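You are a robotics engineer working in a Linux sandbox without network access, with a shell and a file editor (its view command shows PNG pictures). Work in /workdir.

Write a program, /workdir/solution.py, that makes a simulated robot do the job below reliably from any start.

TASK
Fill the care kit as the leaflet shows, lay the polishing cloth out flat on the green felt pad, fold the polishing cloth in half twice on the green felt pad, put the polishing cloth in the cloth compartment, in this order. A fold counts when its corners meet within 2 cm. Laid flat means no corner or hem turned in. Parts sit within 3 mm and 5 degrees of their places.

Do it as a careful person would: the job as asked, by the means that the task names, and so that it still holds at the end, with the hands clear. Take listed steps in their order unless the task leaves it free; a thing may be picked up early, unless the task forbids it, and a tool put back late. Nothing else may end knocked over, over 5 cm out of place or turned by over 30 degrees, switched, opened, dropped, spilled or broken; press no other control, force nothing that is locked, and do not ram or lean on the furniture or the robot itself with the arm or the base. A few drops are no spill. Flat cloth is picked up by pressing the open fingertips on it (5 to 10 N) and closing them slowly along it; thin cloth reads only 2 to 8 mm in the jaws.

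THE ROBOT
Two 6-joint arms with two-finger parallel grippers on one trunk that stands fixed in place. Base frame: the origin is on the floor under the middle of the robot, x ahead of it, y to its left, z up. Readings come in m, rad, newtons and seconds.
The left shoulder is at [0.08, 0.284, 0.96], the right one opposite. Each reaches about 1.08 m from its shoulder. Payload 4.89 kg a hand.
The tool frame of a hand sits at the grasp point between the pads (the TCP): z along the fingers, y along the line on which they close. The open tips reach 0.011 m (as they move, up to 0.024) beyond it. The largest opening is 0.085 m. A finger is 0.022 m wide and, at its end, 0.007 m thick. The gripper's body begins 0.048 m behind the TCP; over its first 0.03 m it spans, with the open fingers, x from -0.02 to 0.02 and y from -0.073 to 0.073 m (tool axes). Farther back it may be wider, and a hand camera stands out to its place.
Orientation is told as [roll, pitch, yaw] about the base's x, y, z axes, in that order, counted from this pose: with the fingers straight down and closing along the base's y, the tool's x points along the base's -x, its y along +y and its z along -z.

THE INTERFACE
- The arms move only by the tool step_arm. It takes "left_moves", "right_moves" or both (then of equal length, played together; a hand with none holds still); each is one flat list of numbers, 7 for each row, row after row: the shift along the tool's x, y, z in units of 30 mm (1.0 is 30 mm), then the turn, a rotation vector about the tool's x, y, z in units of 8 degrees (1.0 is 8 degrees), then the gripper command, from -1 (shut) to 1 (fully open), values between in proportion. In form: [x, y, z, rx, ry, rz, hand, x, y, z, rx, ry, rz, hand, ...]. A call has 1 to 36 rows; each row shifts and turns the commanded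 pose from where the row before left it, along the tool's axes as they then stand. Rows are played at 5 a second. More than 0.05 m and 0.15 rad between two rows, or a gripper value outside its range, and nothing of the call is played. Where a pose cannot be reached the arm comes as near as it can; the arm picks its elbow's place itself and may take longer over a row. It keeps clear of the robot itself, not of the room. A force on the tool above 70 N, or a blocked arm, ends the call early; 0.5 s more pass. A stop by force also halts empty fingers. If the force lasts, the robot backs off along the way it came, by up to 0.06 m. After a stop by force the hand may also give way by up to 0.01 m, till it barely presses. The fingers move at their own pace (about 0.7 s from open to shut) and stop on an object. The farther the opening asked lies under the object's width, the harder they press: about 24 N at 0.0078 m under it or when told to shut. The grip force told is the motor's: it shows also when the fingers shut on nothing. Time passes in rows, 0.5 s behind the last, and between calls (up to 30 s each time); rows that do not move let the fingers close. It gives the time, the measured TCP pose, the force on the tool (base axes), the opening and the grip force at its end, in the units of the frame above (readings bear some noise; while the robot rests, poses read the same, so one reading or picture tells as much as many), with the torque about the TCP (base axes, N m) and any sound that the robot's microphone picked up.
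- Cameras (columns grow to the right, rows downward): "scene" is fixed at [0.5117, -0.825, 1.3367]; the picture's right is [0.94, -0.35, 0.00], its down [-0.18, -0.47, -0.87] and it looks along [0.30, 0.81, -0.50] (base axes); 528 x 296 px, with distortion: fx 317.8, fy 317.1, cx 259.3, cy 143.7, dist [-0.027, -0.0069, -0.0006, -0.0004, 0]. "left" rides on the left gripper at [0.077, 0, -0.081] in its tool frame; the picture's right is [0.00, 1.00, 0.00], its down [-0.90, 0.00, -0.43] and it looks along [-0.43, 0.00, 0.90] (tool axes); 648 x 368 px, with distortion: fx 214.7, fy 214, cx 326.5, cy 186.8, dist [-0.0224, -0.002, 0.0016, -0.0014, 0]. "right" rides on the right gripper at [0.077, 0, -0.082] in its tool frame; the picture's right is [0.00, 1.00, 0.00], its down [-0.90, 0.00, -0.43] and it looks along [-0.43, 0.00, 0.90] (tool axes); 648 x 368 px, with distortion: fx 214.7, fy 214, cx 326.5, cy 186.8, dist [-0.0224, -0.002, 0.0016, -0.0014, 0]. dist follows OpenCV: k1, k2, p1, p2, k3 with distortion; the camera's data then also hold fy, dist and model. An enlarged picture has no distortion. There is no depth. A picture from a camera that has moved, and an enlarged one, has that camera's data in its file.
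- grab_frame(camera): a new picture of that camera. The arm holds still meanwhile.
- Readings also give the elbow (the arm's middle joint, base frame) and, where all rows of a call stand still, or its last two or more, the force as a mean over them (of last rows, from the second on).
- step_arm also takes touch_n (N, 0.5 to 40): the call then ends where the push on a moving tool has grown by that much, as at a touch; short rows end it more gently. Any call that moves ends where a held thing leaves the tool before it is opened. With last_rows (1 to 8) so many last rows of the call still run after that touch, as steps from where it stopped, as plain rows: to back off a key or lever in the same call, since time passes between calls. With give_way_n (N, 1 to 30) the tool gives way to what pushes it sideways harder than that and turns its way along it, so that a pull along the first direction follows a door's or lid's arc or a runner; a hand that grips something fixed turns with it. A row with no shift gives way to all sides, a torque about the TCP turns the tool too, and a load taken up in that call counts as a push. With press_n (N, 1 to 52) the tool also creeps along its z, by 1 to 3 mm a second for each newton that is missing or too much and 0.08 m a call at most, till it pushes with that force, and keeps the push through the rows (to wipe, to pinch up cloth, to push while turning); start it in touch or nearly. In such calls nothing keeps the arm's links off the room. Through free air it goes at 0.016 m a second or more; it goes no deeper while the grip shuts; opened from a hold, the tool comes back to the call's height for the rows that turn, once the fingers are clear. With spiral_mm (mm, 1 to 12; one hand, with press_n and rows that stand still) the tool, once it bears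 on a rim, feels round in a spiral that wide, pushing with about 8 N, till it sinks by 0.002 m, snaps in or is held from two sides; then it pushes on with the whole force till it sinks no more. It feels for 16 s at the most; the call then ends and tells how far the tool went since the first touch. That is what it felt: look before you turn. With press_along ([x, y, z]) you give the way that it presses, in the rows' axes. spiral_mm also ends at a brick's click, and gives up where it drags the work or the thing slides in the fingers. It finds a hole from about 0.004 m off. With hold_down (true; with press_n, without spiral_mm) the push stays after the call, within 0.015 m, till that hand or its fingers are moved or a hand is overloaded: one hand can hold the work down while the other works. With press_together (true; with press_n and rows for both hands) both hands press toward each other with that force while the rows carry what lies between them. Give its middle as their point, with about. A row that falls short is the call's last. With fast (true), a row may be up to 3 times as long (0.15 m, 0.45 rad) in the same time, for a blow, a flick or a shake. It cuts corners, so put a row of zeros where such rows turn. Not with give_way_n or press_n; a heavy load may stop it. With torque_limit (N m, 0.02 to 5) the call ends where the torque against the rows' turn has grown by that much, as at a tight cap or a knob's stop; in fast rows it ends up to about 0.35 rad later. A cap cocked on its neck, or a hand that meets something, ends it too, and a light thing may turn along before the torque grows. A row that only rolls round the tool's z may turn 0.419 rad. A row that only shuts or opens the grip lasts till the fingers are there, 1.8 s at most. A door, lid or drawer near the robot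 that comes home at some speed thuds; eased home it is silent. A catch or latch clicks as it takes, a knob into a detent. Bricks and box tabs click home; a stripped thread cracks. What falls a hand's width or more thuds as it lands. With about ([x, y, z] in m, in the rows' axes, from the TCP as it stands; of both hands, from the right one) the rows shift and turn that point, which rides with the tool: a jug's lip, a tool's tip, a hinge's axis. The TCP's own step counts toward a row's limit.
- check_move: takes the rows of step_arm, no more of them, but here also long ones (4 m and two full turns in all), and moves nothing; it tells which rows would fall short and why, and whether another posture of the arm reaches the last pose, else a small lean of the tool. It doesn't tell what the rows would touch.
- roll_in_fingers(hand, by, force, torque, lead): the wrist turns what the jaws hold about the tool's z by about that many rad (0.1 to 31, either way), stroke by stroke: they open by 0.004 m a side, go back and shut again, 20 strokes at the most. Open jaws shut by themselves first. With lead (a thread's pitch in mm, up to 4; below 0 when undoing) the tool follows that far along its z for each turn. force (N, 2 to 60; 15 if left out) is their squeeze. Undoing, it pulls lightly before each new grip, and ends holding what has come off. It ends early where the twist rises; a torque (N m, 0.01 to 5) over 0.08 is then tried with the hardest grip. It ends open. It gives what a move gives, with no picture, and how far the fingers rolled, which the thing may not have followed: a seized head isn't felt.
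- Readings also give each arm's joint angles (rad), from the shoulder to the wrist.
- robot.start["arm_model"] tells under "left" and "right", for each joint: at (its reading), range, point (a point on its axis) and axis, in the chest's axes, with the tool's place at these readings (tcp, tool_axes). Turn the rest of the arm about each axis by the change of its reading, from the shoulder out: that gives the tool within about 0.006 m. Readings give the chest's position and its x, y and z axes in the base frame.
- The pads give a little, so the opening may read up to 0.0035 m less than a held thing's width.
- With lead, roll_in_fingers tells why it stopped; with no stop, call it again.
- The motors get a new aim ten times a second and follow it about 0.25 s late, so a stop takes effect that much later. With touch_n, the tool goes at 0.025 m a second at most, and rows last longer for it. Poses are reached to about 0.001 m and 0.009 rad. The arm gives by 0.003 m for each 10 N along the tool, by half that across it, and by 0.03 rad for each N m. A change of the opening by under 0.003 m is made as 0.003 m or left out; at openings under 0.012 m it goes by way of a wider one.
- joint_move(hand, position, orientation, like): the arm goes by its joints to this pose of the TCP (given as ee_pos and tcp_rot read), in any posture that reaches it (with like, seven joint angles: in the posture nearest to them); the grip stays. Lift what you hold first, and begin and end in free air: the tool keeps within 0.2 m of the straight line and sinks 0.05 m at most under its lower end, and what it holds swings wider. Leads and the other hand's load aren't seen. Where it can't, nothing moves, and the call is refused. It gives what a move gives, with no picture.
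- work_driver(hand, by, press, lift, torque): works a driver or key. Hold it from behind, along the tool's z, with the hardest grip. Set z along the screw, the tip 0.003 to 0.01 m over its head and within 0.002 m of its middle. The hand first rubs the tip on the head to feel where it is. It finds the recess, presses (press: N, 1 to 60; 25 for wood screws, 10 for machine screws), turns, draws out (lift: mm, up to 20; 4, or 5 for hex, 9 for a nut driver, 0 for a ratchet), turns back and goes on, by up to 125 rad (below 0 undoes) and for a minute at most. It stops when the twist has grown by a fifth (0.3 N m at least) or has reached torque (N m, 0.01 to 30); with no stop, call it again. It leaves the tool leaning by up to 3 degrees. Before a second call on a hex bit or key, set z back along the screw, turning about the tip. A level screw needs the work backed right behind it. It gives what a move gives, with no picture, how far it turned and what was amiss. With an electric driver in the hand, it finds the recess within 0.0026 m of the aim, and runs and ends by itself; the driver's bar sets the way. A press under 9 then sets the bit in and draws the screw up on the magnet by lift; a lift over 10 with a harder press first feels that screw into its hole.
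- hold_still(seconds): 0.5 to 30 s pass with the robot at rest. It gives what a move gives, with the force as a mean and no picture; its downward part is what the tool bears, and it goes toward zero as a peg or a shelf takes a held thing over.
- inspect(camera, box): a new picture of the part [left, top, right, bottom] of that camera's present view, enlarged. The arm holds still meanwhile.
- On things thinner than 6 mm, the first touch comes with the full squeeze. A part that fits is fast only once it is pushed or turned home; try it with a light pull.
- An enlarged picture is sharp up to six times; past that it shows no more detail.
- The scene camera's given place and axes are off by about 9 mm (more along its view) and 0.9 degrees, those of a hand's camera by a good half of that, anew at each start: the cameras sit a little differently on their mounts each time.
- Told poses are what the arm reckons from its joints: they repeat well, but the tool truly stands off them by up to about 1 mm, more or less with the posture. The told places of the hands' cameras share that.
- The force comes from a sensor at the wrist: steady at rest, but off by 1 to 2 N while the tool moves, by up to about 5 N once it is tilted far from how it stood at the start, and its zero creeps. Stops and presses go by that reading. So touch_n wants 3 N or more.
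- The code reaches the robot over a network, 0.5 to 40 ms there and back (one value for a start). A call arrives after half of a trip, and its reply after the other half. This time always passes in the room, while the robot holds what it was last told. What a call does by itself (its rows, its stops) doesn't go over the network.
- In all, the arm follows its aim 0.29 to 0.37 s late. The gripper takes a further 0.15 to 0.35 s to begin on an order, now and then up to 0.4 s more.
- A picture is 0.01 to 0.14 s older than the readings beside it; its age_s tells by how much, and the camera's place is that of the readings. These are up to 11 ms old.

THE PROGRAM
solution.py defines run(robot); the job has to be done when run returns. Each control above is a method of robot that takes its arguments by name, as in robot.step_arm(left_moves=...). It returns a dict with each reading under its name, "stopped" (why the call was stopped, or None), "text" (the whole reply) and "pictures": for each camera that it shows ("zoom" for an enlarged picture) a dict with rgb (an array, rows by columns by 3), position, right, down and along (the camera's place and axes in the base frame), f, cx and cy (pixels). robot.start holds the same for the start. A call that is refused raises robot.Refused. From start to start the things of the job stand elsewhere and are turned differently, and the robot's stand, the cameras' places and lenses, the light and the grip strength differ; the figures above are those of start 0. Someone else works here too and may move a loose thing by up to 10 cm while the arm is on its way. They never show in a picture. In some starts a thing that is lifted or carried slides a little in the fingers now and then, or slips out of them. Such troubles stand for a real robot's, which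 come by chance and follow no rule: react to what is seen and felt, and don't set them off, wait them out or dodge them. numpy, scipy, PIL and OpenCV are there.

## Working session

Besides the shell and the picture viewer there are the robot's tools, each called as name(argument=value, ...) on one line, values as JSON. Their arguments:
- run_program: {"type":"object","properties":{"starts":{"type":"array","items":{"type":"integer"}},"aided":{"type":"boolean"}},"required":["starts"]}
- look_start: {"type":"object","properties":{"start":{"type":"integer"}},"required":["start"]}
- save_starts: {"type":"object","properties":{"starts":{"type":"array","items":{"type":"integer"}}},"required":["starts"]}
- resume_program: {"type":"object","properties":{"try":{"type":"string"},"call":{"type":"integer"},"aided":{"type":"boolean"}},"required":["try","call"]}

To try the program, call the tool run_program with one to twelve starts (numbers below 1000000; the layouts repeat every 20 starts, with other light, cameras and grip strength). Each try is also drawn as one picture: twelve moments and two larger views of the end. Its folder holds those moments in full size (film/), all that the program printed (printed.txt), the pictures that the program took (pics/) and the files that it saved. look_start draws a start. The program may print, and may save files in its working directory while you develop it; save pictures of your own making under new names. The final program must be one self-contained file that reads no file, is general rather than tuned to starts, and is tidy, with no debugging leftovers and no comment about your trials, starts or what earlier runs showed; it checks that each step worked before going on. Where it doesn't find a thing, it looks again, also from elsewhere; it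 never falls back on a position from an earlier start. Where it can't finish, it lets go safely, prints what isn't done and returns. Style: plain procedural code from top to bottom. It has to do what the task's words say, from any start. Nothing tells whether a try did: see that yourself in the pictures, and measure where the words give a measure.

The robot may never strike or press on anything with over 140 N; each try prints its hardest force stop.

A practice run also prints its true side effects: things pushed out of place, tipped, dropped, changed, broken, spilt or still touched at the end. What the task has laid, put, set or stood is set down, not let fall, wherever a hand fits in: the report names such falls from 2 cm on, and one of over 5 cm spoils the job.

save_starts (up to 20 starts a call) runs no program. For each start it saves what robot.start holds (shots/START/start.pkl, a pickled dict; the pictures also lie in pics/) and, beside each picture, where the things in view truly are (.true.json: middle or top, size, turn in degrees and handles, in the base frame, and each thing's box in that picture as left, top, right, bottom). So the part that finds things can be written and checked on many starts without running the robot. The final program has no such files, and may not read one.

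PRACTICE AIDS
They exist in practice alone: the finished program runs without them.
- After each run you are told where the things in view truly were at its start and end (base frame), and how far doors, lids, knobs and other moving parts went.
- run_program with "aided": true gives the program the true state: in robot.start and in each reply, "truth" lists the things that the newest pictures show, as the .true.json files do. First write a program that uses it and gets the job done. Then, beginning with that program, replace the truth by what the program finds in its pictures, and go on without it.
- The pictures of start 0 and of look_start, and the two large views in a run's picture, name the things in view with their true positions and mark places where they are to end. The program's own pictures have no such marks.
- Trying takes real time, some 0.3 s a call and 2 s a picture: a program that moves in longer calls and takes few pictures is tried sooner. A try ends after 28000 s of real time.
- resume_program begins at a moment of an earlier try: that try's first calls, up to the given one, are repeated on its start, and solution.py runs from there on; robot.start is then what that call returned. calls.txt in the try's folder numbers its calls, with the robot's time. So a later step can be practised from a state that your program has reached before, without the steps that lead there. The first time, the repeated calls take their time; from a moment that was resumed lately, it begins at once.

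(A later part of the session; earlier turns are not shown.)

```bash
cd /workdir; cat src/30_find.py src/35_survey.py
```

```text
# ---------------------------------------------------------------- the pad, the tray and the parts

PAD_SIZE = (0.346, 0.346, 0.003)
TRAY_SIZE = (0.202, 0.342, 0.034)
TRAY_FLOOR = 0.006
TRAY_PLATE = 0.022
TRAY_WALL = 0.006
COMPARTMENT = vec(0, 0.07, TRAY_FLOOR)
TRAY_BAYS = (((0, 0.07), (0.19, 0.19)), ((0, -0.098), (0.19, 0.134)))
PLAY = 0.002

# The parts in the leaflet's order. size: diameter or sides; shape: heights with the share of that size
# there; shown: the rings of that shape that bear its colour; tone: that colour, and the heights at
# which to look for it; hold: height of the fingertips on the part; width: what the jaws close on;
# waist: where along its height it is taken if it lies on its side.
STICK = dict(size=0.018, shape=((0, 1), (0.052, 1), (0.062, 0.67)), shown=(0, 1, 2),
             levels=(0.010, 0.020, 0.030, 0.040, 0.050), hold=0.034, width=0.018, waist=0.031)
PARTS = {
    "wax tin": dict(size=0.056, shape=((0, 1), (0.023, 1), (0.030, 1)), shown=(1, 2),
                    tone="lacquer", levels=(0.030,), hold=0.019, width=0.056, waist=0.018, seam=0.021),
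    "cork block": dict(size=(0.080, 0.050), shape=((0, 1), (0.030, 1)), shown=(0, 1),
                       tone="cork", levels=(0.030,), hold=0.019, width=0.050),
    "wax brush": dict(size=0.044, shape=((0, 1), (0.021, 1), (0.032, 1), (0.036, 0.64), (0.060, 0.64)), shown=(1, 2),
                      tone="beech", levels=(0.022, 0.032), hold=0.041, width=0.028, waist=0.024),
    "oil bottle": dict(size=0.034, shape=((0, 1), (0.061, 1), (0.075, 0.62), (0.091, 0.62)), shown=(0, 1),
                       tone="brown", levels=(0.056, 0.064), hold=0.040, width=0.034, waist=0.035),
    "red wax stick": dict(STICK, tone="red"),
    "yellow wax stick": dict(STICK, tone="yellow"),
    "black wax stick": dict(STICK, tone="black"),
}

# For each colour, how well a part has to stand out, and the mix of red, green and blue that shows its edge.
LEAST_MATCH = {"lacquer": 0.29, "yellow": 0.12, "cork": 0.42, "beech": 0.32, "brown": 0.2, "red": 0.24, "black": 0.15}
EDGE_MIX = {"lacquer": (1, 0, -0.6), "yellow": (1, 0, -0.6), "cork": (1, 0, -0.6), "beech": (1, 0, -0.6),
            "brown": (2, 0, -1.7), "red": (2, -2, 0), "black": (-0.6, -0.6, -0.6), "on pine": (0, 0, -1)}

# The pockets in the tray's own frame.
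POCKETS = {
    "wax tin": (0.058, -0.070), "cork block": (-0.030, -0.068), "wax brush": (0.060, -0.135),
    "oil bottle": (0.004, -0.135), "red wax stick": (-0.076, -0.151),
    "yellow wax stick": (-0.076, -0.113), "black wax stick": (-0.043, -0.132),
}


def height_of(name):
    return PARTS[name]["shape"][-1][0]


def outline(size, z, centre=(0, 0)):
    if np.size(size) == 1:
        return circle_edges(centre, size, z, 32)
    return rectangle_edges(centre, size, z, spacing=0.006)


def pad_model(pic, place):
    return [(mix(pic, -1, 1, 0), *block_outline(pic, place, PAD_SIZE), 0.08)]


def tray_model(pic, place):
    """The tray's outline where it is plain to see, the inner edges of its rims and its empty pockets."""
    wood = mix(pic, 0, 0, 1.1)
    points, normals = block_outline(pic, place, TRAY_SIZE)
    toward = (pic["eye"] - place[:3]) @ turn(place[3]) - points
    side_face = TRAY_SIZE[2] * (toward * normals).sum(1) / toward[:, 2]
    plain = (side_face < 0.0005) | (side_face > 0.012)
    edges = [(wood, points[plain], normals[plain], 0.3)]
    edges += [(-wood, *rectangle_edges(centre, size, TRAY_SIZE[2]), 0.15) for centre, size in TRAY_BAYS]
    for name, centre in POCKETS.items():
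        if name not in S["packed"]:
            edges.append((-wood, *outline(np.add(PARTS[name]["size"], PLAY), TRAY_PLATE, centre), 0.09))
    return edges


def find_pad(pic, table):
    """The pad's place, from one picture; its known size tells the table's height."""
    centre, cell = pic["eye"][:2] + (0.2, 0), 0.004
    for _ in range(2):
        plan = plan_view([pic], "felt", centre, 0.6, [table], cell, unseen=0.35)
        score, spot, yaw = best_match(plan, centre, cell, PAD_SIZE[:2], np.radians(range(-30, 31, 3)), 0.03)
        if score < 0.45:
            return None
        place, met = fit_edges([pic], vec(*spot, table, yaw), pad_model, (0.02, 0.01, 0.005), (0, 1, 2, 3))
        table = place[2]
    return place if met > 0.35 else None


def table_ends(pics, start, way, across, gap):
    """How far the table's top goes on from a point, along lines that lie side by side.

    What hides the top for less than the gap (mm) is taken for a thing that stands on it.
    """
    ahead = np.arange(0.008, 0.6, 0.001)
    lines = start + across[:, None, None] * np.cross(UP, way) + ahead[None, :, None] * way
    ends = []
    for pic in pics:
        seen = sample(pic, pic["free"], lines) > 0.99
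        top = seen & (sample(pic, likeness(pic, "table"), lines) > 0.5)
        beyond = ndimage.binary_opening(seen & ~top, np.ones((1, 5)))
        room = ndimage.binary_opening(~top, np.ones((1, gap)), border_value=1)
        edge = (beyond & room)[:, 1:] & top[:, :-1]
        ends += list(ahead[1:][edge.argmax(1)][edge.any(1)])
    return np.median(ends) if len(ends) > 8 else None


def find_tray(pics, near, half):
    """The tray's place near a point. Which end has the pockets is told while they are empty, and then kept."""
    cell, z = 0.003, S["table"] + TRAY_SIZE[2]
    plan = plan_view(pics, "pine", near, half + 0.22, [z], cell, unseen=0.4)
    allowed = np.abs(grid((0, 0), half + 0.22, 0, cell)).max(-1) < half
    score, spot, yaw = best_match(plan, near, cell, TRAY_SIZE[:2], np.radians(range(-45, 46, 3)), 0.02, allowed)
    first = S["tray"] is None
    yaws = [yaw, yaw + np.pi] if first else [S["tray"][3] + wrap(yaw - S["tray"][3], np.pi)]
    fits = [fit_edges(pics, vec(*spot, S["table"], yaw), tray_model, (0.016, 0.008, 0.004, 0.003),
                      (0, 1, 2, 3) if first else (0, 1, 3)) for yaw in yaws]
    place, met = max(fits, key=lambda fit: fit[1])
    place[2] = S["table"]
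    return place if score > 0.15 and met > (0.3 if first else 0.5) else None


def part_rings(name, rings=None, margin=0.0):
    """Points round a part at close heights, in its own frame, with their outward normals."""
    part = PARTS[name]
    heights, shares = np.transpose([part["shape"][k] for k in rings] if rings else part["shape"])
    levels = np.unique(np.r_[heights, np.arange(heights[0], heights[-1], 0.006)])
    found = [outline(np.multiply(part["size"], np.interp(z, heights, shares)) + 2 * margin, z) for z in levels]
    return np.concatenate([f[0] for f in found]), np.concatenate([f[1] for f in found])


def part_points(name, place, margin=0.0):
    return placed(place, part_rings(name, margin=margin)[0])


def without(pics, shapes):
    """The pictures with these convex things masked out."""
    pics = [dict(pic, free=pic["free"].copy()) for pic in pics]
    for pic in pics:
        for points in shapes:
            blot(pic, pic["free"], points)
    return pics


def tray_points(margin=0.0):
    half = np.divide(TRAY_SIZE, 2) + margin
    return placed(S["tray"], box_corners((-half[0], -half[1], 0), (half[0], half[1], TRAY_SIZE[2])))


def foot_height(spot):
    on_pad = np.abs((at_height(spot, 0) - S["pad"][:3]) @ turn(S["pad"][3]))[:2].max() < PAD_SIZE[0] / 2
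    return S["table"] + on_pad * PAD_SIZE[2]


def tray_height(name, place):
    """Height of the floor in which a part stands on the tray, or else of the walls on which it lies."""
    local = ((part_points(name, place) - S["tray"][:3]) @ turn(S["tray"][3]))[:, :2]
    for (centre, size), floor in zip(TRAY_BAYS, (TRAY_FLOOR, TRAY_PLATE)):
        if (np.abs(local - centre) < np.divide(size, 2) + 0.002).all():
            return S["table"] + floor
    return S["table"] + TRAY_SIZE[2]


def on_tray(place):
    return place[2] > S["table"] + PAD_SIZE[2] + 0.001


def on_bench(points):
    """Which points lie on the part of the table where loose parts can be."""
    x, y = points[..., 0], points[..., 1]
    return (x > S["edge"]) & (x < S["tray"][0] + 0.15) & (y > S["end"]) & (y < S["pad"][1] + PAD_SIZE[1] / 2)


def match_part(pics, name, centre, half, cell=0.002, foot=None):
    """The best place near a point for an upright part, and how well it stands out. In the tray, give its foot's height."""
    part = PARTS[name]
    span = half + np.max(part["size"])
    slim = np.max(part["size"]) < 0.02
    heights = (foot or S["table"]) + vec(*part["levels"])
    tone = part["tone"].replace("black", "shiny black") if foot else part["tone"]
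    plan = plan_view(pics, tone, centre, span, heights, cell, strict=slim)
    cells = grid(centre, span, 0, cell)
    allowed = (np.abs(cells[..., :2] - centre[:2]).max(-1) <= half) & on_bench(cells)
    yaws = [0.0] if np.size(part["size"]) == 1 else np.radians(range(-90, 90, 6))
    score, spot, yaw = best_match(plan, centre, cell, part["size"], yaws, 0.008, allowed)
    return score, None if spot is None else vec(*spot, foot or foot_height(spot), yaw)


def part_model(name):
    points, normals = part_rings(name, PARTS[name]["shown"])

    def model(pic, place):
        pixels = project(pic, placed(place, points))
        hull = ConvexHull(pixels).equations
        depth = -(pixels @ hull[:, :2].T + hull[:, 2]).max(1)
        on_outline = depth < 0.0002 * pic["focal"][0] / np.linalg.norm(place[:3] - pic["eye"])
        image = mix(pic, *EDGE_MIX["on pine" if on_tray(place) else PARTS[name]["tone"]])
        return [(image, points[on_outline], normals[on_outline], 0.15)]
    return model


def fit_part(pic, name, place):
    """An upright part's place by its outline, which is tried at several distances from the camera."""
    free = (0, 1) if np.size(PARTS[name]["size"]) == 1 else (0, 1, 3)
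    away = np.r_[unit(place[:2] - pic["eye"][:2]), 0, 0]
    fits = [fit_edges([pic], place + by * away, part_model(name), (0.006, 0.003, 0.002), free)
            for by in (0, -0.008, 0.008, -0.016, 0.016)]
    return max(fits, key=lambda fit: fit[1])


def pocket_place(name):
    return vec(*placed(S["tray"], vec(*POCKETS[name], TRAY_FLOOR)), S["tray"][3])


def packed_shapes(margin=0.003):
    return [part_points(name, pocket_place(name), margin) for name in S["packed"]]


def loose_shapes(but=None, margin=0.003):
    return [part_points(name, place, margin) for name, place in S["loose"].items() if name != but]


def other_things(name):
    """What to mask out when looking for a part; for a black one also the shadows round the others' feet."""
    shapes = [tray_points(0.003)] + packed_shapes() + loose_shapes(name)
    if PARTS[name]["tone"] == "black":
        wide = [tray_points(0.012)] + loose_shapes(name, 0.012)
        shapes += [points[points[:, 2] < points[:, 2].min() + 0.005] for points in wide]
    return shapes


def spot_parts(pics, centre, half):
    """Note where the loose parts stand, the large ones first so that they are not taken for small ones."""
    S["loose"] = {}
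    for name in sorted(PARTS, key=lambda name: -np.max(PARTS[name]["size"])):
        if name not in S["packed"]:
            score, place = match_part(without(pics, other_things(name)), name, centre, half)
            if score > LEAST_MATCH[PARTS[name]["tone"]]:
                S["loose"][name] = place


def parts_unmoved(pic):
    """Refine the places of the loose parts in a picture. False if one of them has gone from its place."""
    unmoved = True
    for name, place in S["loose"].items():
        masked = without([pic], other_things(name))[0]
        if sample(masked, masked["free"], part_points(name, place)[None]).mean() > 0.6:
            score, found = match_part([masked], name, place, 0.03, 0.001)
            if score > 0.8 * LEAST_MATCH[PARTS[name]["tone"]]:
                S["loose"][name] = found
            else:
                unmoved = False
    return unmoved


def match_lying(pics, name, centre, half):
    """The best place near a point for a part that lies on its side, and how well it stands out there."""
    part, cell = PARTS[name], 0.002
    cells = grid(centre, half, S["table"] + part["size"] / 2, cell)
    wide, long = int((part["size"] + 0.02) / cell), int((part["size"] + height_of(name) + 0.02) / cell)
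    shown, count = 0.0, 0
    for pic in pics:
        seen = (sample(pic, pic["free"], cells) > 0.99) & on_bench(cells)
        plan = sample(pic, mix(pic, *EDGE_MIX[part["tone"]]), cells)
        ground = np.max([ndimage.grey_opening(np.where(seen, plan, unseen), size)
                         for size, unseen in (((wide, wide), 9), ((1, long), -9), ((long, 1), -9))], 0)
        shown, count = shown + seen * np.clip((plan - ground) / 0.6, 0, 1), count + seen
    score, spot, yaw = best_match(ndimage.grey_closing(shown / np.maximum(count, 1), 5), centre, cell,
                                  (height_of(name), part["size"]), np.radians(range(0, 180, 6)), 0.008)
    return score, vec(*spot, foot_height(spot), yaw)


def lying_edges(name):
    """Points and normals of a lying part's flanks and of the upper halves of its rings; x is toward its top."""
    heights, shares = np.transpose(PARTS[name]["shape"])
    radius = PARTS[name]["size"] / 2
    edges = [((x, side * radius * np.interp(x, heights, shares), 0), (0, side, 0))
             for x in np.arange(0.002, heights[-1], 0.002) for side in (1, -1)]
    edges += [((x, radius * share * np.sin(a), radius * share * np.cos(a)), (1 if x else -1, 0, 0))
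              for x, share in zip(heights, shares) for a in np.linspace(-1.2, 1.2, 9)]
    points, normals = np.swapaxes(edges, 0, 1)
    return points + (-heights[-1] / 2, 0, radius), normals


def seam_depth(pic, name, place):
    """How dark the line is at which a lying part's lid should begin."""
    if "seam" not in PARTS[name]:
        return 0.0
    radius, seam = PARTS[name]["size"] / 2, PARTS[name]["seam"] - height_of(name) / 2
    lines = np.array([[(seam + x, radius * np.sin(a), radius * (1 + np.cos(a))) for x in np.linspace(-0.002, 0.002, 21)]
                      for a in np.linspace(-1.2, 1.2, 15)])
    profile = np.median(sample(pic, pic["tones"], placed(place, lines))[..., 2], 0)
    return (ndimage.grey_closing(profile, 11) - profile).max()


def fit_lying(pic, name, place):
    """A lying part's place, with the yaw toward its top, and the share of its edges that were met.

    Edges that are much fainter than its flanks are taken for those of its shadow.
    """
    image, (points, normals) = mix(pic, *EDGE_MIX[PARTS[name]["tone"]]), lying_edges(name)

    def fit(start, least, reaches):
        return fit_edges([pic], start, lambda *_: [(image, points, normals, least)], reaches)

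    fits = []
    for yaw in (place[3], place[3] + np.pi):
        rough = fit(vec(*place[:3], yaw), 0.15, (0.008, 0.005, 0.003))[0]
        falls = snap(pic, image, placed(rough, points), normals @ turn(rough[3]).T, 0.002)[1]
        least = np.clip(0.7 * np.median(falls), 0.15, 0.35)
        fits += [fit(rough + np.r_[by * heading(rough[3]), 0], least, (0.002, 0.002)) for by in np.linspace(-0.018, 0.018, 13)]
    place, met = max(fits, key=lambda found: found[1] + seam_depth(pic, name, found[0]))
    tone = PARTS[name]["tone"].replace("black", "shiny black")
    coloured = sample(pic, likeness(pic, tone), placed(place, points - 0.0015 * normals)[None]).mean()
    return place, met * (coloured > 0.08)


# ---------------------------------------------------------------- getting to know the bench

TOUCH_GAP = 0.0016


class Stuck(Exception):
    """The job cannot go on."""


def view_pose(hand, place, x, y, z, yaw=0.0, lean=0.0):
    return reachable(hand, placed(place, vec(x, y, z)), place[3] + yaw, lean * heading(place[3])[:2])


def look_down(hand, spot, height, size):
    """An enlarged picture of a place from straight above it, with the fingers shut."""
    move(hand, reachable(hand, vec(spot[0] + 0.1 * (0.3 - height), spot[1], S["table"] + height)), step=0.048, width=0)
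    return look(hand, spot, size)


def park(hand):
    """Take a hand up and off to its own side."""
    q = here(hand)
    high = max(q[2], S["table"] + 0.2)
    side = S["pad"][1] + (0.36 if hand == "left" else -0.5)
    rest = pose(vec(S["edge"], side, S["table"] + 0.25))
    if not move(hand, reachable(hand, at_height(q, high), q[3]), rest, step=0.048):
        move(hand, rest, step=0.048)


def sight_pad():
    pic = prepared(S["robot"].start["pictures"]["left"], "left", here("left"), opening("left"))
    for y, lean in ((0.2, (0, 0)), (0.3, (0.3, -0.3)), (0.4, (0.3, 0.3))):
        pad = find_pad(pic, 0.75)
        if pad is not None:
            return pad
        move("left", pose(vec(0.65, y, 1.1), 0, lean), width=0)
        S["grey"].clear()
        pic = look("left")
    raise Stuck("the felt pad was not found")


def feel_table():
    """The table's height, from a touch on the pad."""
    spot = placed(S["pad"], vec(-0.06, 0.05, 0))
    move("left", pose(spot + 0.04 * UP), step=0.048)
    move("left", pose(spot - 0.05 * UP), step=0.005, touch_n=3)
    if not touched():
        raise Stuck("the felt pad is not where it was seen")
    return here("left")[2] - PAD_SIZE[2] - TOUCH_GAP


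def sight_tray(near):
    """The tray's place, seen from above a point or else from both sides of it."""
    for aside in (0.0, -0.15, 0.15):
        move("right", view_pose("right", vec(*near[:2], S["table"], 0), -0.15, aside, 0.24, 0, -0.1), step=0.048)
        tray = find_tray([look("right")], near, 0.25)
        if tray is not None:
            return tray
    raise Stuck("the tray was not found")


def bench_middle():
    return S["tray"][:3] + (-0.08, -0.05, 0)


def overview(aside=0.0):
    """Three pictures of the table's front part, from which the loose parts are placed."""
    pics = []
    tray = vec(*S["tray"][:3], 0)
    for y in sorted((0.08, -0.08, -0.24), key=lambda y: abs(tray[1] + y - here("right")[1])):
        q = view_pose("right", tray, -0.15 + abs(aside), y + aside, 0.22, 3 * aside, -0.2)
        move("right", q, step=0.048, width=0)
        pics.append(look("right"))
    if S["end"] is None:
        start = vec(S["edge"] + 0.12, tray[1] - 0.18, S["table"])
        end = table_ends(pics, start, vec(0, -1, 0), np.linspace(-0.1, 0.1, 21), 90)
        S["end"] = start[1] - (end or 0.4)
    spot_parts(pics, bench_middle(), 0.45)
    return pics


def sight_lying(pics, name):
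    """The place of a part that has fallen on its side, or None.

    What looks like it is seen again from right above, where an upright part cannot pass for a lying one.
    """
    pics = without(pics, other_things(name))
    for _ in range(3):
        score, place = match_lying(pics, name, bench_middle(), 0.45)
        if score < 0.22:
            break
        pics = without(pics, [placed(place, lying_edges(name)[0])])
        for _ in range(2):
            move("right", reachable("right", vec(place[0] + 0.077, place[1], S["table"] + 0.14)), step=0.048, width=0)
            pic = without([look("right", place[:3], 0.2)], other_things(name))[0]
            place, met = fit_lying(pic, name, match_lying([pic], name, place, 0.08)[1])
            if met < 0.55:
                break
            if met > 0.6 and apart(place, pic["eye"]) < 0.025:
                return place
    return None


def calibrate(pics, place, model, reaches):
    """Fit a thing's place and the camera's mount error together, from new first guesses till the edges are met."""
    hand, fits = pics[0]["hand"], []
    for shift in [np.zeros(3)] + [0.014 * heading(k * QUARTER / 2) for k in range(8)]:
        S["mount"][hand] = np.zeros(6)
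        fits.append((*fit_edges(pics, place + (*shift, 0), model, reaches, mount_too=True), S["mount"][hand]))
        if fits[-1][1] > 0.75:
            break
    place, _, S["mount"][hand] = max(fits, key=lambda fit: fit[1])
    return place


def survey():
    """Find the pad, the table and the tray, and with them how the hand cameras truly sit."""
    S.update(packed=[], loose={}, tray=None, end=None)
    S["pad"] = sight_pad()
    move("left", view_pose("left", S["pad"], -0.06, 0, 0.24), step=0.048, width=0)
    S["grey"].clear()
    pics = {"left": [look("left")], "right": []}
    again = find_pad(pics["left"][0], S["pad"][2])
    S["pad"] = S["pad"] if again is None else again
    S["pad"][2] = S["table"] = feel_table()
    move("left", shifted(here("left"), 0.1 * UP), step=0.048)
    S["grip"]["right"] = 0
    S["tray"] = sight_tray(S["pad"][:3] + (0.05, -0.4, 0))
    for left, right in (((-0.04, 0.02, 0.22, 1.4), (-0.03, -0.10, 0.13, 1.4)),
                        ((-0.08, 0.10, 0.12, 0, 0.5), (-0.06, -0.08, 0.24, 0, 0.45)),
                        ((-0.04, 0.00, 0.22, -1.5), (-0.03, -0.13, 0.13, -1.4))):
        follow({"left": [view_pose("left", S["pad"], *left)], "right": [view_pose("right", S["tray"], *right)]}, 0.048)
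        for hand in HANDS:
            pics[hand].append(look(hand))
    S["pad"] = calibrate(pics["left"], S["pad"], pad_model, (0.035, 0.016, 0.008, 0.004))
    S["tray"] = calibrate(pics["right"], S["tray"], tray_model, (0.016, 0.008, 0.004, 0.003))
    rim = placed(S["pad"], vec(-PAD_SIZE[0] / 2, 0, 0))
    corrected = [aimed(pic, S["mount"]["left"]) for pic in pics["left"]]
    margin = table_ends(corrected, rim, vec(-1, 0, 0), np.linspace(-0.15, 0.15, 31), 10)
    if margin is None:
        raise Stuck("the table's front edge was not found")
    S["edge"] = rim[0] - margin
    park("left")
```

```bash
cd /workdir; cat src/40_kit.py src/70_run.py
```

```text
# ---------------------------------------------------------------- filling the kit

CAMERA_BOX = ((0.02, 0.0, -0.14), (0.10, 0.035, -0.09))
WRIST_BOX = ((-0.04, 0.0, -0.25), (0.04, 0.04, -0.10))
HOVER = 0.118
POCKET_DEPTH = TRAY_PLATE - TRAY_FLOOR

# Where a pocket is felt for, in steps along the pads (the way in which a part can slide) and across them.
PROBE_STEP = 0.0015
PROBES = ((0, 0), (1, 0), (-1, 0), (0, 1), (0, -1), (1, 1), (-1, -1), (1, -1), (-1, 1),
          (2, 0), (-2, 0), (0, 2), (0, -2), (3, 0), (-3, 0), (4, 0), (-4, 0))


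def tray_rims():
    """Points on the tops of the tray's walls and of its divider."""
    rims = [rectangle_edges((0, 0), np.subtract(TRAY_SIZE[:2], 2 * inset), z, 0.004, 0)[0]
            for inset in (0, TRAY_WALL) for z in (TRAY_SIZE[2], TRAY_SIZE[2] - 0.006)]
    divider = [(x, y, TRAY_SIZE[2]) for x in np.arange(-0.096, 0.097, 0.004) for y in (-0.031, -0.025)]
    return placed(S["tray"], np.concatenate(rims + [divider]))


def obstacles(but=None):
    return np.concatenate([tray_rims()] + packed_shapes(0) + loose_shapes(but, 0))


def clearance(q, width, points, more=()):
    """The least gap between these points and the hand."""
    local = (points[np.linalg.norm(points[:, :2] - q[:2], axis=1) < 0.13] - q[:3]) @ tool_axes(q)
    local[:, 1] = np.abs(local[:, 1])
    gap = 0.05
    for low, high in (*finger_boxes(width), CAMERA_BOX, *more):
        out = np.maximum(low - local, local - high)
        gap = (np.linalg.norm(np.maximum(out, 0), axis=1) + np.minimum(out.max(1), 0)).min(initial=gap)
    return gap


def grasp_pose(name, place, grasp):
    """The hand's pose on a part that stands at a place. It leans only in the plane of the pads."""
    yaw = place[3] + grasp["turn"]
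    height = PARTS[name]["hold"] + 0.011 * abs(np.sin(grasp["lean"])) - tip_shortfall(grasp["width"])
    return pose(place[:3] + grasp["along"] * heading(yaw) + height * UP, yaw, grasp["lean"] * heading(yaw)[:2])


def within_reach(q):
    outward = arm_plane("right", q[:3])
    return abs(q[3] - outward) < 2.9 and all(stretch("right", shifted(q, z * UP)) < LONGEST_STRETCH for z in (0, 0.1))


def plan_grasp(name, goal):
    """The grasp, and the turns of the part at both ends, that leave the fingers the most room."""
    part, place, near = PARTS[name], S["loose"][name], obstacles(but=name)
    if np.size(part["size"]) == 1:
        kinds = [dict(turn=0.0, along=0.0, width=part["width"])]
        starts, ends = np.radians(range(-130, 131, 10)), goal[3] + np.radians(range(-100, 101, 5))
    else:
        kinds = [dict(turn=0.0, along=a, width=part["size"][1]) for a in (0, -0.012, 0.012, -0.022, 0.022)]
        kinds += [dict(turn=QUARTER, along=0.0, width=part["size"][0])]
        starts, ends = wrap(place[3], np.pi) + np.pi * vec(-1, 0, 1), goal[3] + np.pi * vec(-1, 0)
    options = []
    for kind in kinds:
        for end in ends:
            for lean in np.arange(0, 0.45, 0.03) * np.sign(np.cos(end + kind["turn"] - arm_plane("right", goal[:3]))):
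                grasp = dict(kind, lean=lean, end=end - goal[3])
                q = grasp_pose(name, vec(*goal[:3], end), grasp)
                if within_reach(q) and abs(q[3]) < 2:
                    room = clearance(q, kind["width"] + 0.005, near)
                    worth = min(room, 0.004) - 0.0004 * abs(q[3]) - 0.004 * abs(lean) - 0.05 * abs(kind["along"])
                    options.append((worth - 0.003 * (kind["width"] > 0.07), room, grasp))
                    break
    best = None
    for worth, room, grasp in sorted(options, key=lambda option: -option[0])[:8]:
        for start in starts:
            for spare in (0.02, 0.012):
                trial = dict(grasp, start=start, open=min(grasp["width"] + spare, WIDEST))
                q = grasp_pose(name, vec(*place[:3], start), trial)
                if within_reach(q):
                    gap = clearance(q, trial["open"], near)
                    total = worth + min(gap, 0.008) + 0.1 * spare - 0.0005 * abs(start - goal[3] - grasp["end"])
                    if best is None or total > best[0]:
                        best = (total, dict(trial, room=min(room, gap)))


def start_place(name, grasp):
    place = S["loose"][name]
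    is_round = np.size(PARTS[name]["size"]) == 1
    return vec(*place[:3], grasp["start"] + (0 if is_round else wrap(place[3] - grasp["start"], np.pi)))


def rise(hand, z):
    q = here(hand)
    if q[2] < z - 0.005:
        move(hand, shifted(q, (z - q[2]) * UP))


def pick_part(name, goal, insist):
    """Take hold of a part. Returns the grasp, or None if things were not where they had been seen."""
    grasp = plan_grasp(name, goal)
    for _ in range(3):
        if grasp is None:
            return None
        seen = S["loose"][name]
        q = grasp_pose(name, start_place(name, grasp), grasp)
        move("right", shifted(q, (S["table"] + HOVER - q[2]) * UP), step=0.048, width=grasp["open"])
        pic = look("right", seen[:3] + 0.03 * UP, 0.24)
        if not parts_unmoved(pic) and not insist:
            return None
        S["loose"][name], met = fit_part(without([pic], loose_shapes(but=name))[0], name, S["loose"][name])
        if met < (0.4 if on_tray(seen) else 0.55):
            return None
        q = grasp_pose(name, start_place(name, grasp), grasp)
        if apart(seen, S["loose"][name]) < 0.012 and \
                clearance(q, grasp["open"], obstacles(but=name)) > min(grasp["room"], 0.004) - 0.002:
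            break
        grasp = plan_grasp(name, goal)
    else:
        return None
    clear = shifted(q, (height_of(name) - PARTS[name]["hold"] + 0.012) * UP)
    move("right", clear)
    move("right", q, step=0.005, touch_n=5)
    if S["now"]["stopped"]:
        return None
    settle("right", q)
    set_grip(["right"], 0)
    if not holds_part(grasp):
        set_grip(["right"], grasp["open"])
        return None
    return grasp


def held_place(name, grasp):
    """Where the part in the right hand is, going by the hand's pose."""
    q = here("right")
    yaw = q[3] - grasp["turn"]
    return vec(*(q[:3] - grasp_pose(name, vec(0, 0, 0, yaw), grasp)[:3]), yaw)


def holds_part(grasp):
    return abs(opening("right") - grasp["width"] + 0.001) < 0.004


def seat_pose(name, grasp):
    return grasp_pose(name, pocket_place(name) + (0, 0, 0, grasp["end"]), grasp)


def carry_part(name, grasp, q):
    """Bring the held part over a pose, just so high that it clears what stands on the way even if it slides."""
    part, start, near = PARTS[name], here("right"), obstacles(but=name)
    half = np.max(part["size"]) / 2 + abs(grasp["along"])
    slide = height_of(name) - part["hold"]
    sag = min(slide, 0.022) - 0.005 if holds_part(grasp) else slide
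    load = ((-half, 0, -0.03), (half, half, part["hold"] + sag + half * abs(grasp["lean"])))
    unseen = [height_of(other) for other in PARTS if other not in (name, *S["packed"], *S["loose"])]
    lowest = grasp_pose(name, vec(0, 0, S["table"] + sag, 0), grasp)[2]
    for z in lowest + np.arange(max([TRAY_SIZE[2], *unseen]) + 0.007, 0.12, 0.003):
        a, b = shifted(start, max(z - start[2], 0) * UP), shifted(q, (z - q[2]) * UP)
        if min(clearance(a + (b - a) * k, grasp["width"], near, [load]) for k in np.linspace(0.1, 0.9, 25)) > 0.006:
            break
    width = opening("right")
    return all(move("right", p, step=step) and opening("right") > width - 0.003 for p, step in ((a, 0.02), (b, 0.03)))


def track_tray(pic, hidden=()):
    """Follow the tray, which lies loose, in a picture. False if it is no longer close to its place."""
    masked = without([pic], packed_shapes() + loose_shapes() + list(hidden))
    fits = [fit_edges(masked, S["tray"], tray_model, reaches) for reaches in ((0.003, 0.002), (0.008, 0.004, 0.002))]
    place, met = max(fits, key=lambda fit: fit[1])
    if met > 0.6:
        S["tray"] = place
    return met > 0.6


def lower_onto(q):
    """Go straight down on a pose till the hand or its load touches. Returns how far short of it that is."""
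    start = shifted(q, (here("right")[2] - q[2]) * UP)
    move("right", start, step=0.02)
    settle("right", start)
    move("right", shifted(q, -0.003 * UP), step=0.003, touch_n=4)
    return here("right")[2] - q[2]


def seat_part(name, grasp, probes):
    """Lower the held part into its pocket; where it lands on the rim, try again close by."""
    seat = seat_pose(name, grasp)
    for along, across in probes:
        short = lower_onto(shifted(seat, PROBE_STEP * turn(seat[3]) @ vec(along, across, 0)))
        if 0.003 < short < 0.8 * POCKET_DEPTH:
            move("right", shifted(here("right"), -(short + 0.002) * UP), step=0.003, touch_n=9)
        if not holds_part(grasp) or short > POCKET_DEPTH + 0.005:
            return False
        if here("right")[2] - seat[2] < 0.6 * POCKET_DEPTH:
            return True
        move("right", shifted(here("right"), 0.005 * UP))
    return False


def pack_part(name, insist):
    """Take a part to its pocket. If it slides in the jaws or will not go in, it is set down again where it stood.

    To insist is to feel for the pocket farther afield, and to go on although a neighbour is not recognised.
    """
    grasp, probes = pick_part(name, pocket_place(name), insist), PROBES if insist else PROBES[:9]
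    if grasp is None:
        return False
    back = here("right")
    del S["loose"][name]
    if carry_part(name, grasp, seat_pose(name, grasp)):
        in_hand = part_points(name, held_place(name, grasp), 0.006)
        if track_tray(look("right", pocket_place(name)[:3], 0.26), [in_hand]) and seat_part(name, grasp, probes):
            S["packed"].append(name)
    if name not in S["packed"] and opening("right") > 0.005:
        if apart(here("right"), back) < 0.005 or carry_part(name, grasp, back):
            lower_onto(back)
    set_grip(["right"], grasp["width"] + 0.005)
    return name in S["packed"]


def standing_place():
    """Where a fallen part is stood up: on the pad, so near the table's edge that a level hand has room."""
    return vec(S["edge"] + 0.06, S["pad"][1] - 0.11, pad_top(), 0)


def lying_grasp(name, place, width):
    """The hand's pose on a lying part, slanted toward the part's foot, and the pose in which the part stands."""
    part, near = PARTS[name], obstacles(but=name)
    waist = place[:3] + (part["waist"] - height_of(name) / 2) * heading(place[3]) + part["size"] / 2 * UP
    outward = arm_plane("right", waist)
    yaw = outward + np.clip(wrap(place[3] - outward), -2.85, 2.85)
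    options = []
    for slant in np.arange(-0.1, 0.55, 0.05):
        deepest = (part["size"] / 2 - 0.002 - 0.011 * abs(np.sin(slant))) / np.cos(slant)
        past_axis = min(0.008 + tip_shortfall(part["size"]), deepest)
        q = advanced(pose(waist, yaw, -slant * heading(yaw)[:2]), past_axis)
        upright = advanced(pose(standing_place()[:3] + part["waist"] * UP, 0, (QUARTER - slant, 0)), past_axis)
        if within_reach(q):
            options.append((min(clearance(q, width, near, [WRIST_BOX]), 0.004) + 0.004 * slant, q, upright))
    return max(options, key=lambda option: option[0])[1:] if options else None


def stand_up(name, place):
    """Take a part that lies on its side and set it upright. Returns whether that was done."""
    size, high = PARTS[name]["size"], S["table"] + 0.14
    poses = lying_grasp(name, place, size + 0.016)
    if poses is None:
        return False
    q, upright = poses
    move("right", at_level(advanced(q, -0.06), high - 0.02), advanced(q, -0.06), width=size + 0.016)
    move("right", q, step=0.005, touch_n=5)
    if here("right")[2] < q[2] + 0.004:
        set_grip(["right"], 0)
    held = abs(opening("right") - size) < 0.005 and \
        move("right", at_level(q, high), pose(at_height(upright, high)), shifted(upright, 0.035 * UP), step=0.03)
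    if held:
        lower_onto(upright)
    set_grip(["right"], size + 0.016)
    clear = advanced(here("right"), -0.05)
    move("right", clear, at_level(clear, high), pose(at_height(clear, high)))
    return held


def view_tray(y):
    """A picture from above a point on the tray's middle line, with the tray's place brought up to date."""
    for _ in range(2):
        pic = look_down("right", placed(S["tray"], vec(0, y, TRAY_PLATE)), 0.19, 0.34)
        if track_tray(pic):
            break
        S["tray"] = sight_tray(S["tray"][:3])
    return pic


def in_pocket(pic, name):
    place = pocket_place(name)
    hiding = [part_points(other, pocket_place(other), 0.002) for other in S["packed"]
              if other != name and height_of(other) > height_of(name) - 0.005]
    return match_part(without([pic], hiding), name, place, 0.008, 0.001, place[2])[0] > 0.16


def sight_on_tray(name):
    """The place of a part that has come down upright on the tray, or None."""
    best = (LEAST_MATCH[PARTS[name]["tone"]], None)
    for y in (-0.06, 0.06):
        pics, foot = without([view_tray(y)], packed_shapes()), S["table"] + TRAY_PLATE
        for _ in range(2):
            score, place = match_part(pics, name, S["tray"], 0.17, foot=foot)
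            foot = tray_height(name, place)
        if score > best[0] and np.abs((place - S["tray"])[:3] @ turn(S["tray"][3]) / TRAY_SIZE)[:2].max() < 0.5:
            best = (score, vec(*place[:2], foot, place[3]))
    return best[1]


def empty_pockets():
    """The parts that are not in their pockets, seen from up to three sides."""
    missing = list(PARTS)
    for y in (-0.1, -0.05, -0.15):
        if missing:
            pic = view_tray(y)
            missing = [name for name in missing if not in_pocket(pic, name)]
    return missing


def search_for(name, aside):
    """Look over the bench anew for a part that may have been moved or may have fallen."""
    S["tray"] = sight_tray(S["tray"][:3])
    pics = overview(aside)
    fallen = sight_lying(pics, name) if "waist" in PARTS[name] else None
    if fallen is not None and stand_up(name, fallen):
        S["loose"][name] = standing_place()
    elif name not in S["loose"]:
        place = sight_on_tray(name)
        if place is not None:
            S["loose"][name] = place


def find_and_pack(name):
    for attempt, aside in enumerate((0, 0, 0.06, -0.06, 0, 0)):
        if attempt or name not in S["loose"]:
            search_for(name, aside)
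        done = name in S["loose"] and pack_part(name, attempt > 1)
        rise("right", S["table"] + HOVER)
        if done:
            return
    raise Stuck(f"the {name} could not be packed")


def fill_kit():
    for aside in (0, 0.06, -0.06):
        overview(aside)
        if len(S["loose"]) == len(PARTS):
            break
    missing = list(PARTS)
    for _ in range(2):
        for name in missing:
            find_and_pack(name)
        missing = empty_pockets()
        if not missing:
            return
        S["packed"] = [name for name in PARTS if name not in missing]
    raise Stuck(f"the {missing[0]} does not stay in its pocket")




# ---------------------------------------------------------------- the job

def leave():
    """Set down on the pad whatever the hands still hold, and take them clear."""
    holding = [hand for hand in HANDS if S["grip"][hand] == 0 and opening(hand) > 0.0007]
    if holding:
        start = np.mean([here(hand)[:3] for hand in holding], 0)
        over = placed(S["pad"], vec(-0.06, 0, 0.3))
        follow({hand: [shifted(here(hand), (over[2] - start[2]) * UP), shifted(here(hand), over - start)] for hand in holding})
        follow({hand: [shifted(here(hand), -0.28 * UP)] for hand in holding}, 0.005, touch_n=4)
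        let_go(holding, max(opening(hand) for hand in holding) + 0.02)
    for hand in HANDS:
        park(hand)


def run(robot):
    begin(robot)
    to_do = ["fill the care kit", "lay the cloth out flat", "fold the cloth twice", "put the cloth in its compartment"]
    try:
        survey()
        fill_kit()
        to_do.pop(0)
        corners = spread_cloth()
        to_do.pop(0)
        packet, along = fold_cloth(corners)
        to_do.pop(0)
        stow_cloth(packet, along)
        print("The job is done.")
    except (Stuck, robot.Refused) as reason:
        print(f"Stopped, as {reason}. Not done: {'; '.join(to_do)}.")
    if "edge" in S:
        leave()
```

```bash
cd /workdir; cat src/50_spread.py
```

```text
# ---------------------------------------------------------------- laying the cloth out

SIDE = 0.294
CELL = 0.001
SNAG_FORCE = 6


def pad_top():
    return S["table"] + PAD_SIZE[2]


def cloth_points(pic, centre, half, z, in_tray=False, past_edge=-0.002):
    """The cloth as points a millimetre apart at the height z; none if it is not there."""
    pics = without([pic], packed_shapes() + ([] if in_tray else [tray_points(0.004)]))
    plan = plan_view(pics, "cloth on pine" if in_tray else "cloth", centre, half, [z], CELL)
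    cells = grid(centre, half, z, CELL)
    labels, _ = ndimage.label(ndimage.binary_closing((plan > 0.5) & (cells[..., 0] > S["edge"] - past_edge)))
    sizes = np.bincount(labels.ravel())
    sizes[0] = 0
    return cells[(sizes > max(0.4 * sizes.max(), 0.003 / CELL ** 2))[labels]]


def area(points):
    return len(points) * CELL ** 2


def farthest(points, way):
    return points[(points @ way).argmax()]


def leftward(way):
    return np.cross(UP, way)


def corners_of(points):
    """The cloth's corners, anticlockwise from the far left one, and the width of the bluntest."""
    skew = wrap(np.radians(cv2.minAreaRect(points[:, :2].astype(np.float32) * 1000)[2]), QUARTER)
    corners, blunt = [], 0.0
    for k in range(4):
        way = heading(skew + (k + 0.5) * QUARTER)
        corners.append(farthest(points, way))
        blunt = max(blunt, np.ptp(points[(points - corners[-1]) @ way > -0.005] @ leftward(way)))
    return np.array(corners), blunt


def sight_cloth():
    """The cloth, wherever it lies on the bench."""
    for x, y in ((-0.05, 0.28), (-0.05, 0.0), (0.0, 0.5)):
        move("left", view_pose("left", S["pad"], x, y, 0.27), step=0.048, width=0)
        points = cloth_points(look("left"), here("left")[:3], 0.5, S["table"] + 0.01)
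        if len(points):
            return points
    raise Stuck("the cloth was not found")


def holds_cloth(hand):
    return 0.0007 < opening(hand) < 0.009


def clamped(hands, thickest):
    """Whether the jaws have shut on cloth no thicker than this. Where a stiff fold blocks them, they shut anew."""
    for _ in range(3):
        blocked = [hand for hand in hands if opening(hand) >= thickest]
        if blocked:
            set_grip(blocked, max(opening(hand) for hand in blocked) + 0.006)
            set_grip(blocked, 0)
    return all(0.0007 < opening(hand) < thickest for hand in hands)


def grasp_tip(heap):
    """Take the raised corner of the heap by its faces, with the left hand."""
    outward, pitch = heading(np.radians(-139)), np.radians(38)
    near = farthest(heap, outward) - 0.04 * outward
    close = cloth_points(look_down("left", near, 0.14, 0.2), near, 0.12, S["table"] + 0.009)
    if not len(close):
        return False
    tip = farthest(close, outward)
    yaw = bearing(heap.mean(0) - tip) + 0.1
    spot = at_height(tip, S["table"] + 0.011 * np.sin(pitch) + 0.002) + 0.011 * heading(yaw)
    q = pose(spot, yaw, pitch * heading(yaw)[:2])
    back = shifted(q, -0.04 * heading(yaw) + 0.005 * UP)
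    move("left", shifted(back, 0.06 * UP), back, width=0.028)
    move("left", q, step=0.01)
    set_grip(["left"], 0)
    return clamped(["left"], 0.009)


def corner_pose(spot, yaw, slant):
    """The left hand's pose with a corner in it; the slant lets the cloth's diagonal hang straight."""
    return reachable("left", spot, yaw, -slant * heading(yaw)[:2])


def hang_before_edge(y, yaw):
    """Lift the held cloth clear and let it down before the table's edge."""
    x, low, high, start = S["edge"], S["table"] + 0.025, S["table"] + 0.38, here("left")
    lifted = 0.9 * at_height(start, S["table"] + 0.13) + 0.1 * vec(x, y, high)
    move("left", reachable("left", lifted, start[3], start[4:] / 2),
         pose(vec(x + 0.1, (start[1] + y) / 2, high), (start[3] + yaw) / 2),
         corner_pose(vec(x - 0.12, y, high), yaw, 0.8), corner_pose(vec(x - 0.12, y, low + 0.125), yaw, 0.8), step=0.035)
    move("left", corner_pose(vec(x - 0.035, y, low), yaw, 0.8), step=0.02)


def drag(way):
    """Draw the held cloth along a way. Where it catches on the table's edge, lift it free and go on."""
    for slope in (0.7, 1.0, 1.3, 1.5):
        move("left", *way, step=0.005, touch_n=SNAG_FORCE)
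        q = here("left")
        if not touched() or apart(q, way[-1]) < 0.012:
            break
        span = max(q[0] - S["edge"], 0.03)
        freeing = [shifted(q, vec(span * np.cos(a) - span, 0, span * np.sin(a))) for a in (0.5 * slope, slope)]
        move("left", shifted(q, vec(-0.012, 0, 0.005)), *freeing, step=0.02)
        move("left", shifted(freeing[1], 0.02 * vec(np.cos(slope), 0, np.sin(slope))), step=0.005, touch_n=SNAG_FORCE)
        move("left", freeing[0], shifted(q, vec(-0.012, 0, 0)), step=0.02)
        way = [p for p in way if apart(p, way[-1]) < apart(q, way[-1])]
    return holds_cloth("left") and apart(here("left"), way[-1]) < 0.012


def drawn_cloth():
    """The cloth that the left hand draws along, as points about that hand."""
    return cloth_points(look("right"), S["pad"][:3] + (0, 0.08, 0), 0.36, pad_top()) - here("left")[:3]


def draw_onto_pad(yaw):
    """Draw the held cloth over the table's edge, which opens it, and swing it round square onto the pad."""
    arc = [placed(S["pad"], vec(0.118, -0.118, PAD_SIZE[2] + 0.012))]
    for k in range(8):
        arc.insert(0, at_height(arc[0] - 0.036 * heading((k - 7.5) * np.pi / 32 - 0.87), S["table"] + 0.02))
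    hang_before_edge(arc[0][1], yaw)
    straight = [corner_pose(vec(S["edge"] + 0.12, *arc[0][1:]), yaw, 0.8), corner_pose(arc[0], yaw, 0.5)]
    if not drag(straight):
        return False
    wings = drawn_cloth()[:, 1]
    if min(-wings.min(initial=0), wings.max(initial=0)) < 0.155:
        return False
    swing = [corner_pose(arc[k], yaw - k * np.pi / 32, 0.5 - 0.05 * k) for k in range(1, 9)]
    return drag(swing) and area(drawn_cloth()) > 0.6 * SIDE ** 2


def let_go(hands, width=0.03):
    set_grip(hands, width)
    follow({hand: [shifted(here(hand), 0.08 * UP - 0.015 * tool_axes(here(hand))[:, 2])] for hand in hands}, 0.03)


def lay_corner_down():
    """Set the held corner down and stroke it flat. False if it clung to the fingers, which then hold it again."""
    S["one layer"] = min(opening("left"), 0.0015)
    q, ahead = here("left"), heading(-QUARTER / 2)
    low = shifted(q, 0.008 * ahead + (pad_top() + 0.008 - q[2]) * UP)
    way = [low, shifted(low, 0.016 * ahead + 0.005 * UP), shifted(low, 0.03 * ahead + 0.006 * UP),
           shifted(low, 0.02 * ahead + 0.08 * UP)]
    follow({"left": [reachable("left", p[:3], p[3], p[4:]) for p in way]}, 0.008, widths=[0, 0.032, 0.032, 0.032])
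    set_grip(["left"], 0)
    if holds_cloth("left"):
        return False
    stroke(q[:3] - 0.014 * ahead, 0.015 * ahead)
    return True


def stroke(spot, shift):
    """Press the shut fingertips on the cloth and slide it along with them."""
    hand = "left" if spot[1] > S["pad"][1] or spot[0] > S["pad"][0] else "right"
    if hand == "right":
        move("left", pose(vec(S["edge"] + 0.1, S["pad"][1] + 0.2, S["table"] + 0.28)), step=0.048)
    q = reachable(hand, at_height(spot, pad_top()) + shift + 0.02 * UP)
    q = shifted(q, -shift - 0.02 * UP)
    move(hand, reachable(hand, q[:3] + 0.1 * UP), shifted(q, 0.015 * UP), width=0)
    move(hand, shifted(q, -0.008 * UP), step=0.004, touch_n=3)
    q = shifted(here(hand), -0.0015 * UP)
    move(hand, q, shifted(q, shift), step=0.006)
    move(hand, shifted(q, shift + 0.01 * UP), reachable(hand, q[:3] + shift + 0.1 * UP))
    if hand == "right":
        watch_pad()


def squared(corners):
    """Where the corners of the smooth cloth belong. A diagonal that is taut already stays as it lies."""
    half = SIDE / np.sqrt(2)
    taut = [k for k in range(4) if apart(corners[k], corners[k - 2]) > 2 * half - 0.008] or list(range(4))
    middle = corners[taut].mean(0)
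    out = unit(sum(turn(-k * QUARTER) @ (corners[k] - middle) for k in taut))
    return np.array([middle + half * turn(k * QUARTER) @ out for k in range(4)])


def on_pad(points, margin):
    return np.abs((points - S["pad"][:3]) @ turn(S["pad"][3]))[:, :2].max() < PAD_SIZE[0] / 2 + margin


def smoothed_corners():
    """Stroke the pleats out of the cloth. Returns its corners if it then lies flat on the pad, else None."""
    for strokes_left in (3, 2, 1, 0):
        points = cloth_points(look_down("left", S["pad"][:3], 0.3, 0.5), S["pad"][:3], 0.26, pad_top() + 0.001)
        if area(points) < 0.75 * SIDE ** 2:
            return None
        corners, blunt = corners_of(points)
        lacks = squared(corners) - corners
        slack = np.linalg.norm(lacks, axis=1)
        if slack.max() < (0.006 if strokes_left > 1 else 0.01):
            return corners if blunt < 0.022 and area(points) > 0.93 * SIDE ** 2 and on_pad(corners, 0.015) else None
        for k in np.flatnonzero(slack > 0.005) if strokes_left else ():
            stroke(corners[k] + 0.03 * unit(points.mean(0) - corners[k]), lacks[k] + 0.002 * unit(lacks[k]))
    return None


def watch_pad():
    """Put the right hand where its camera sees the pad and the left arm has room."""
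    move("right", pose(vec(S["edge"] + 0.02, S["pad"][1] - 0.22, S["table"] + 0.28), 0, (0, 0.35)), step=0.048, width=0)


def spread_cloth():
    """Lay the heap out flat on the pad. Returns the cloth's corners."""
    watch_pad()
    for _ in range(4):
        if grasp_tip(sight_cloth()):
            break
        let_go(["left"])
    else:
        raise Stuck("no corner of the cloth could be taken")
    for attempt in range(6):
        if draw_onto_pad(QUARTER if attempt % 2 else 0.2 - QUARTER) and lay_corner_down():
            break
    else:
        raise Stuck("the cloth did not open")
    corners = smoothed_corners()
    if corners is None:
        raise Stuck("the cloth does not lie flat")
    return corners
```

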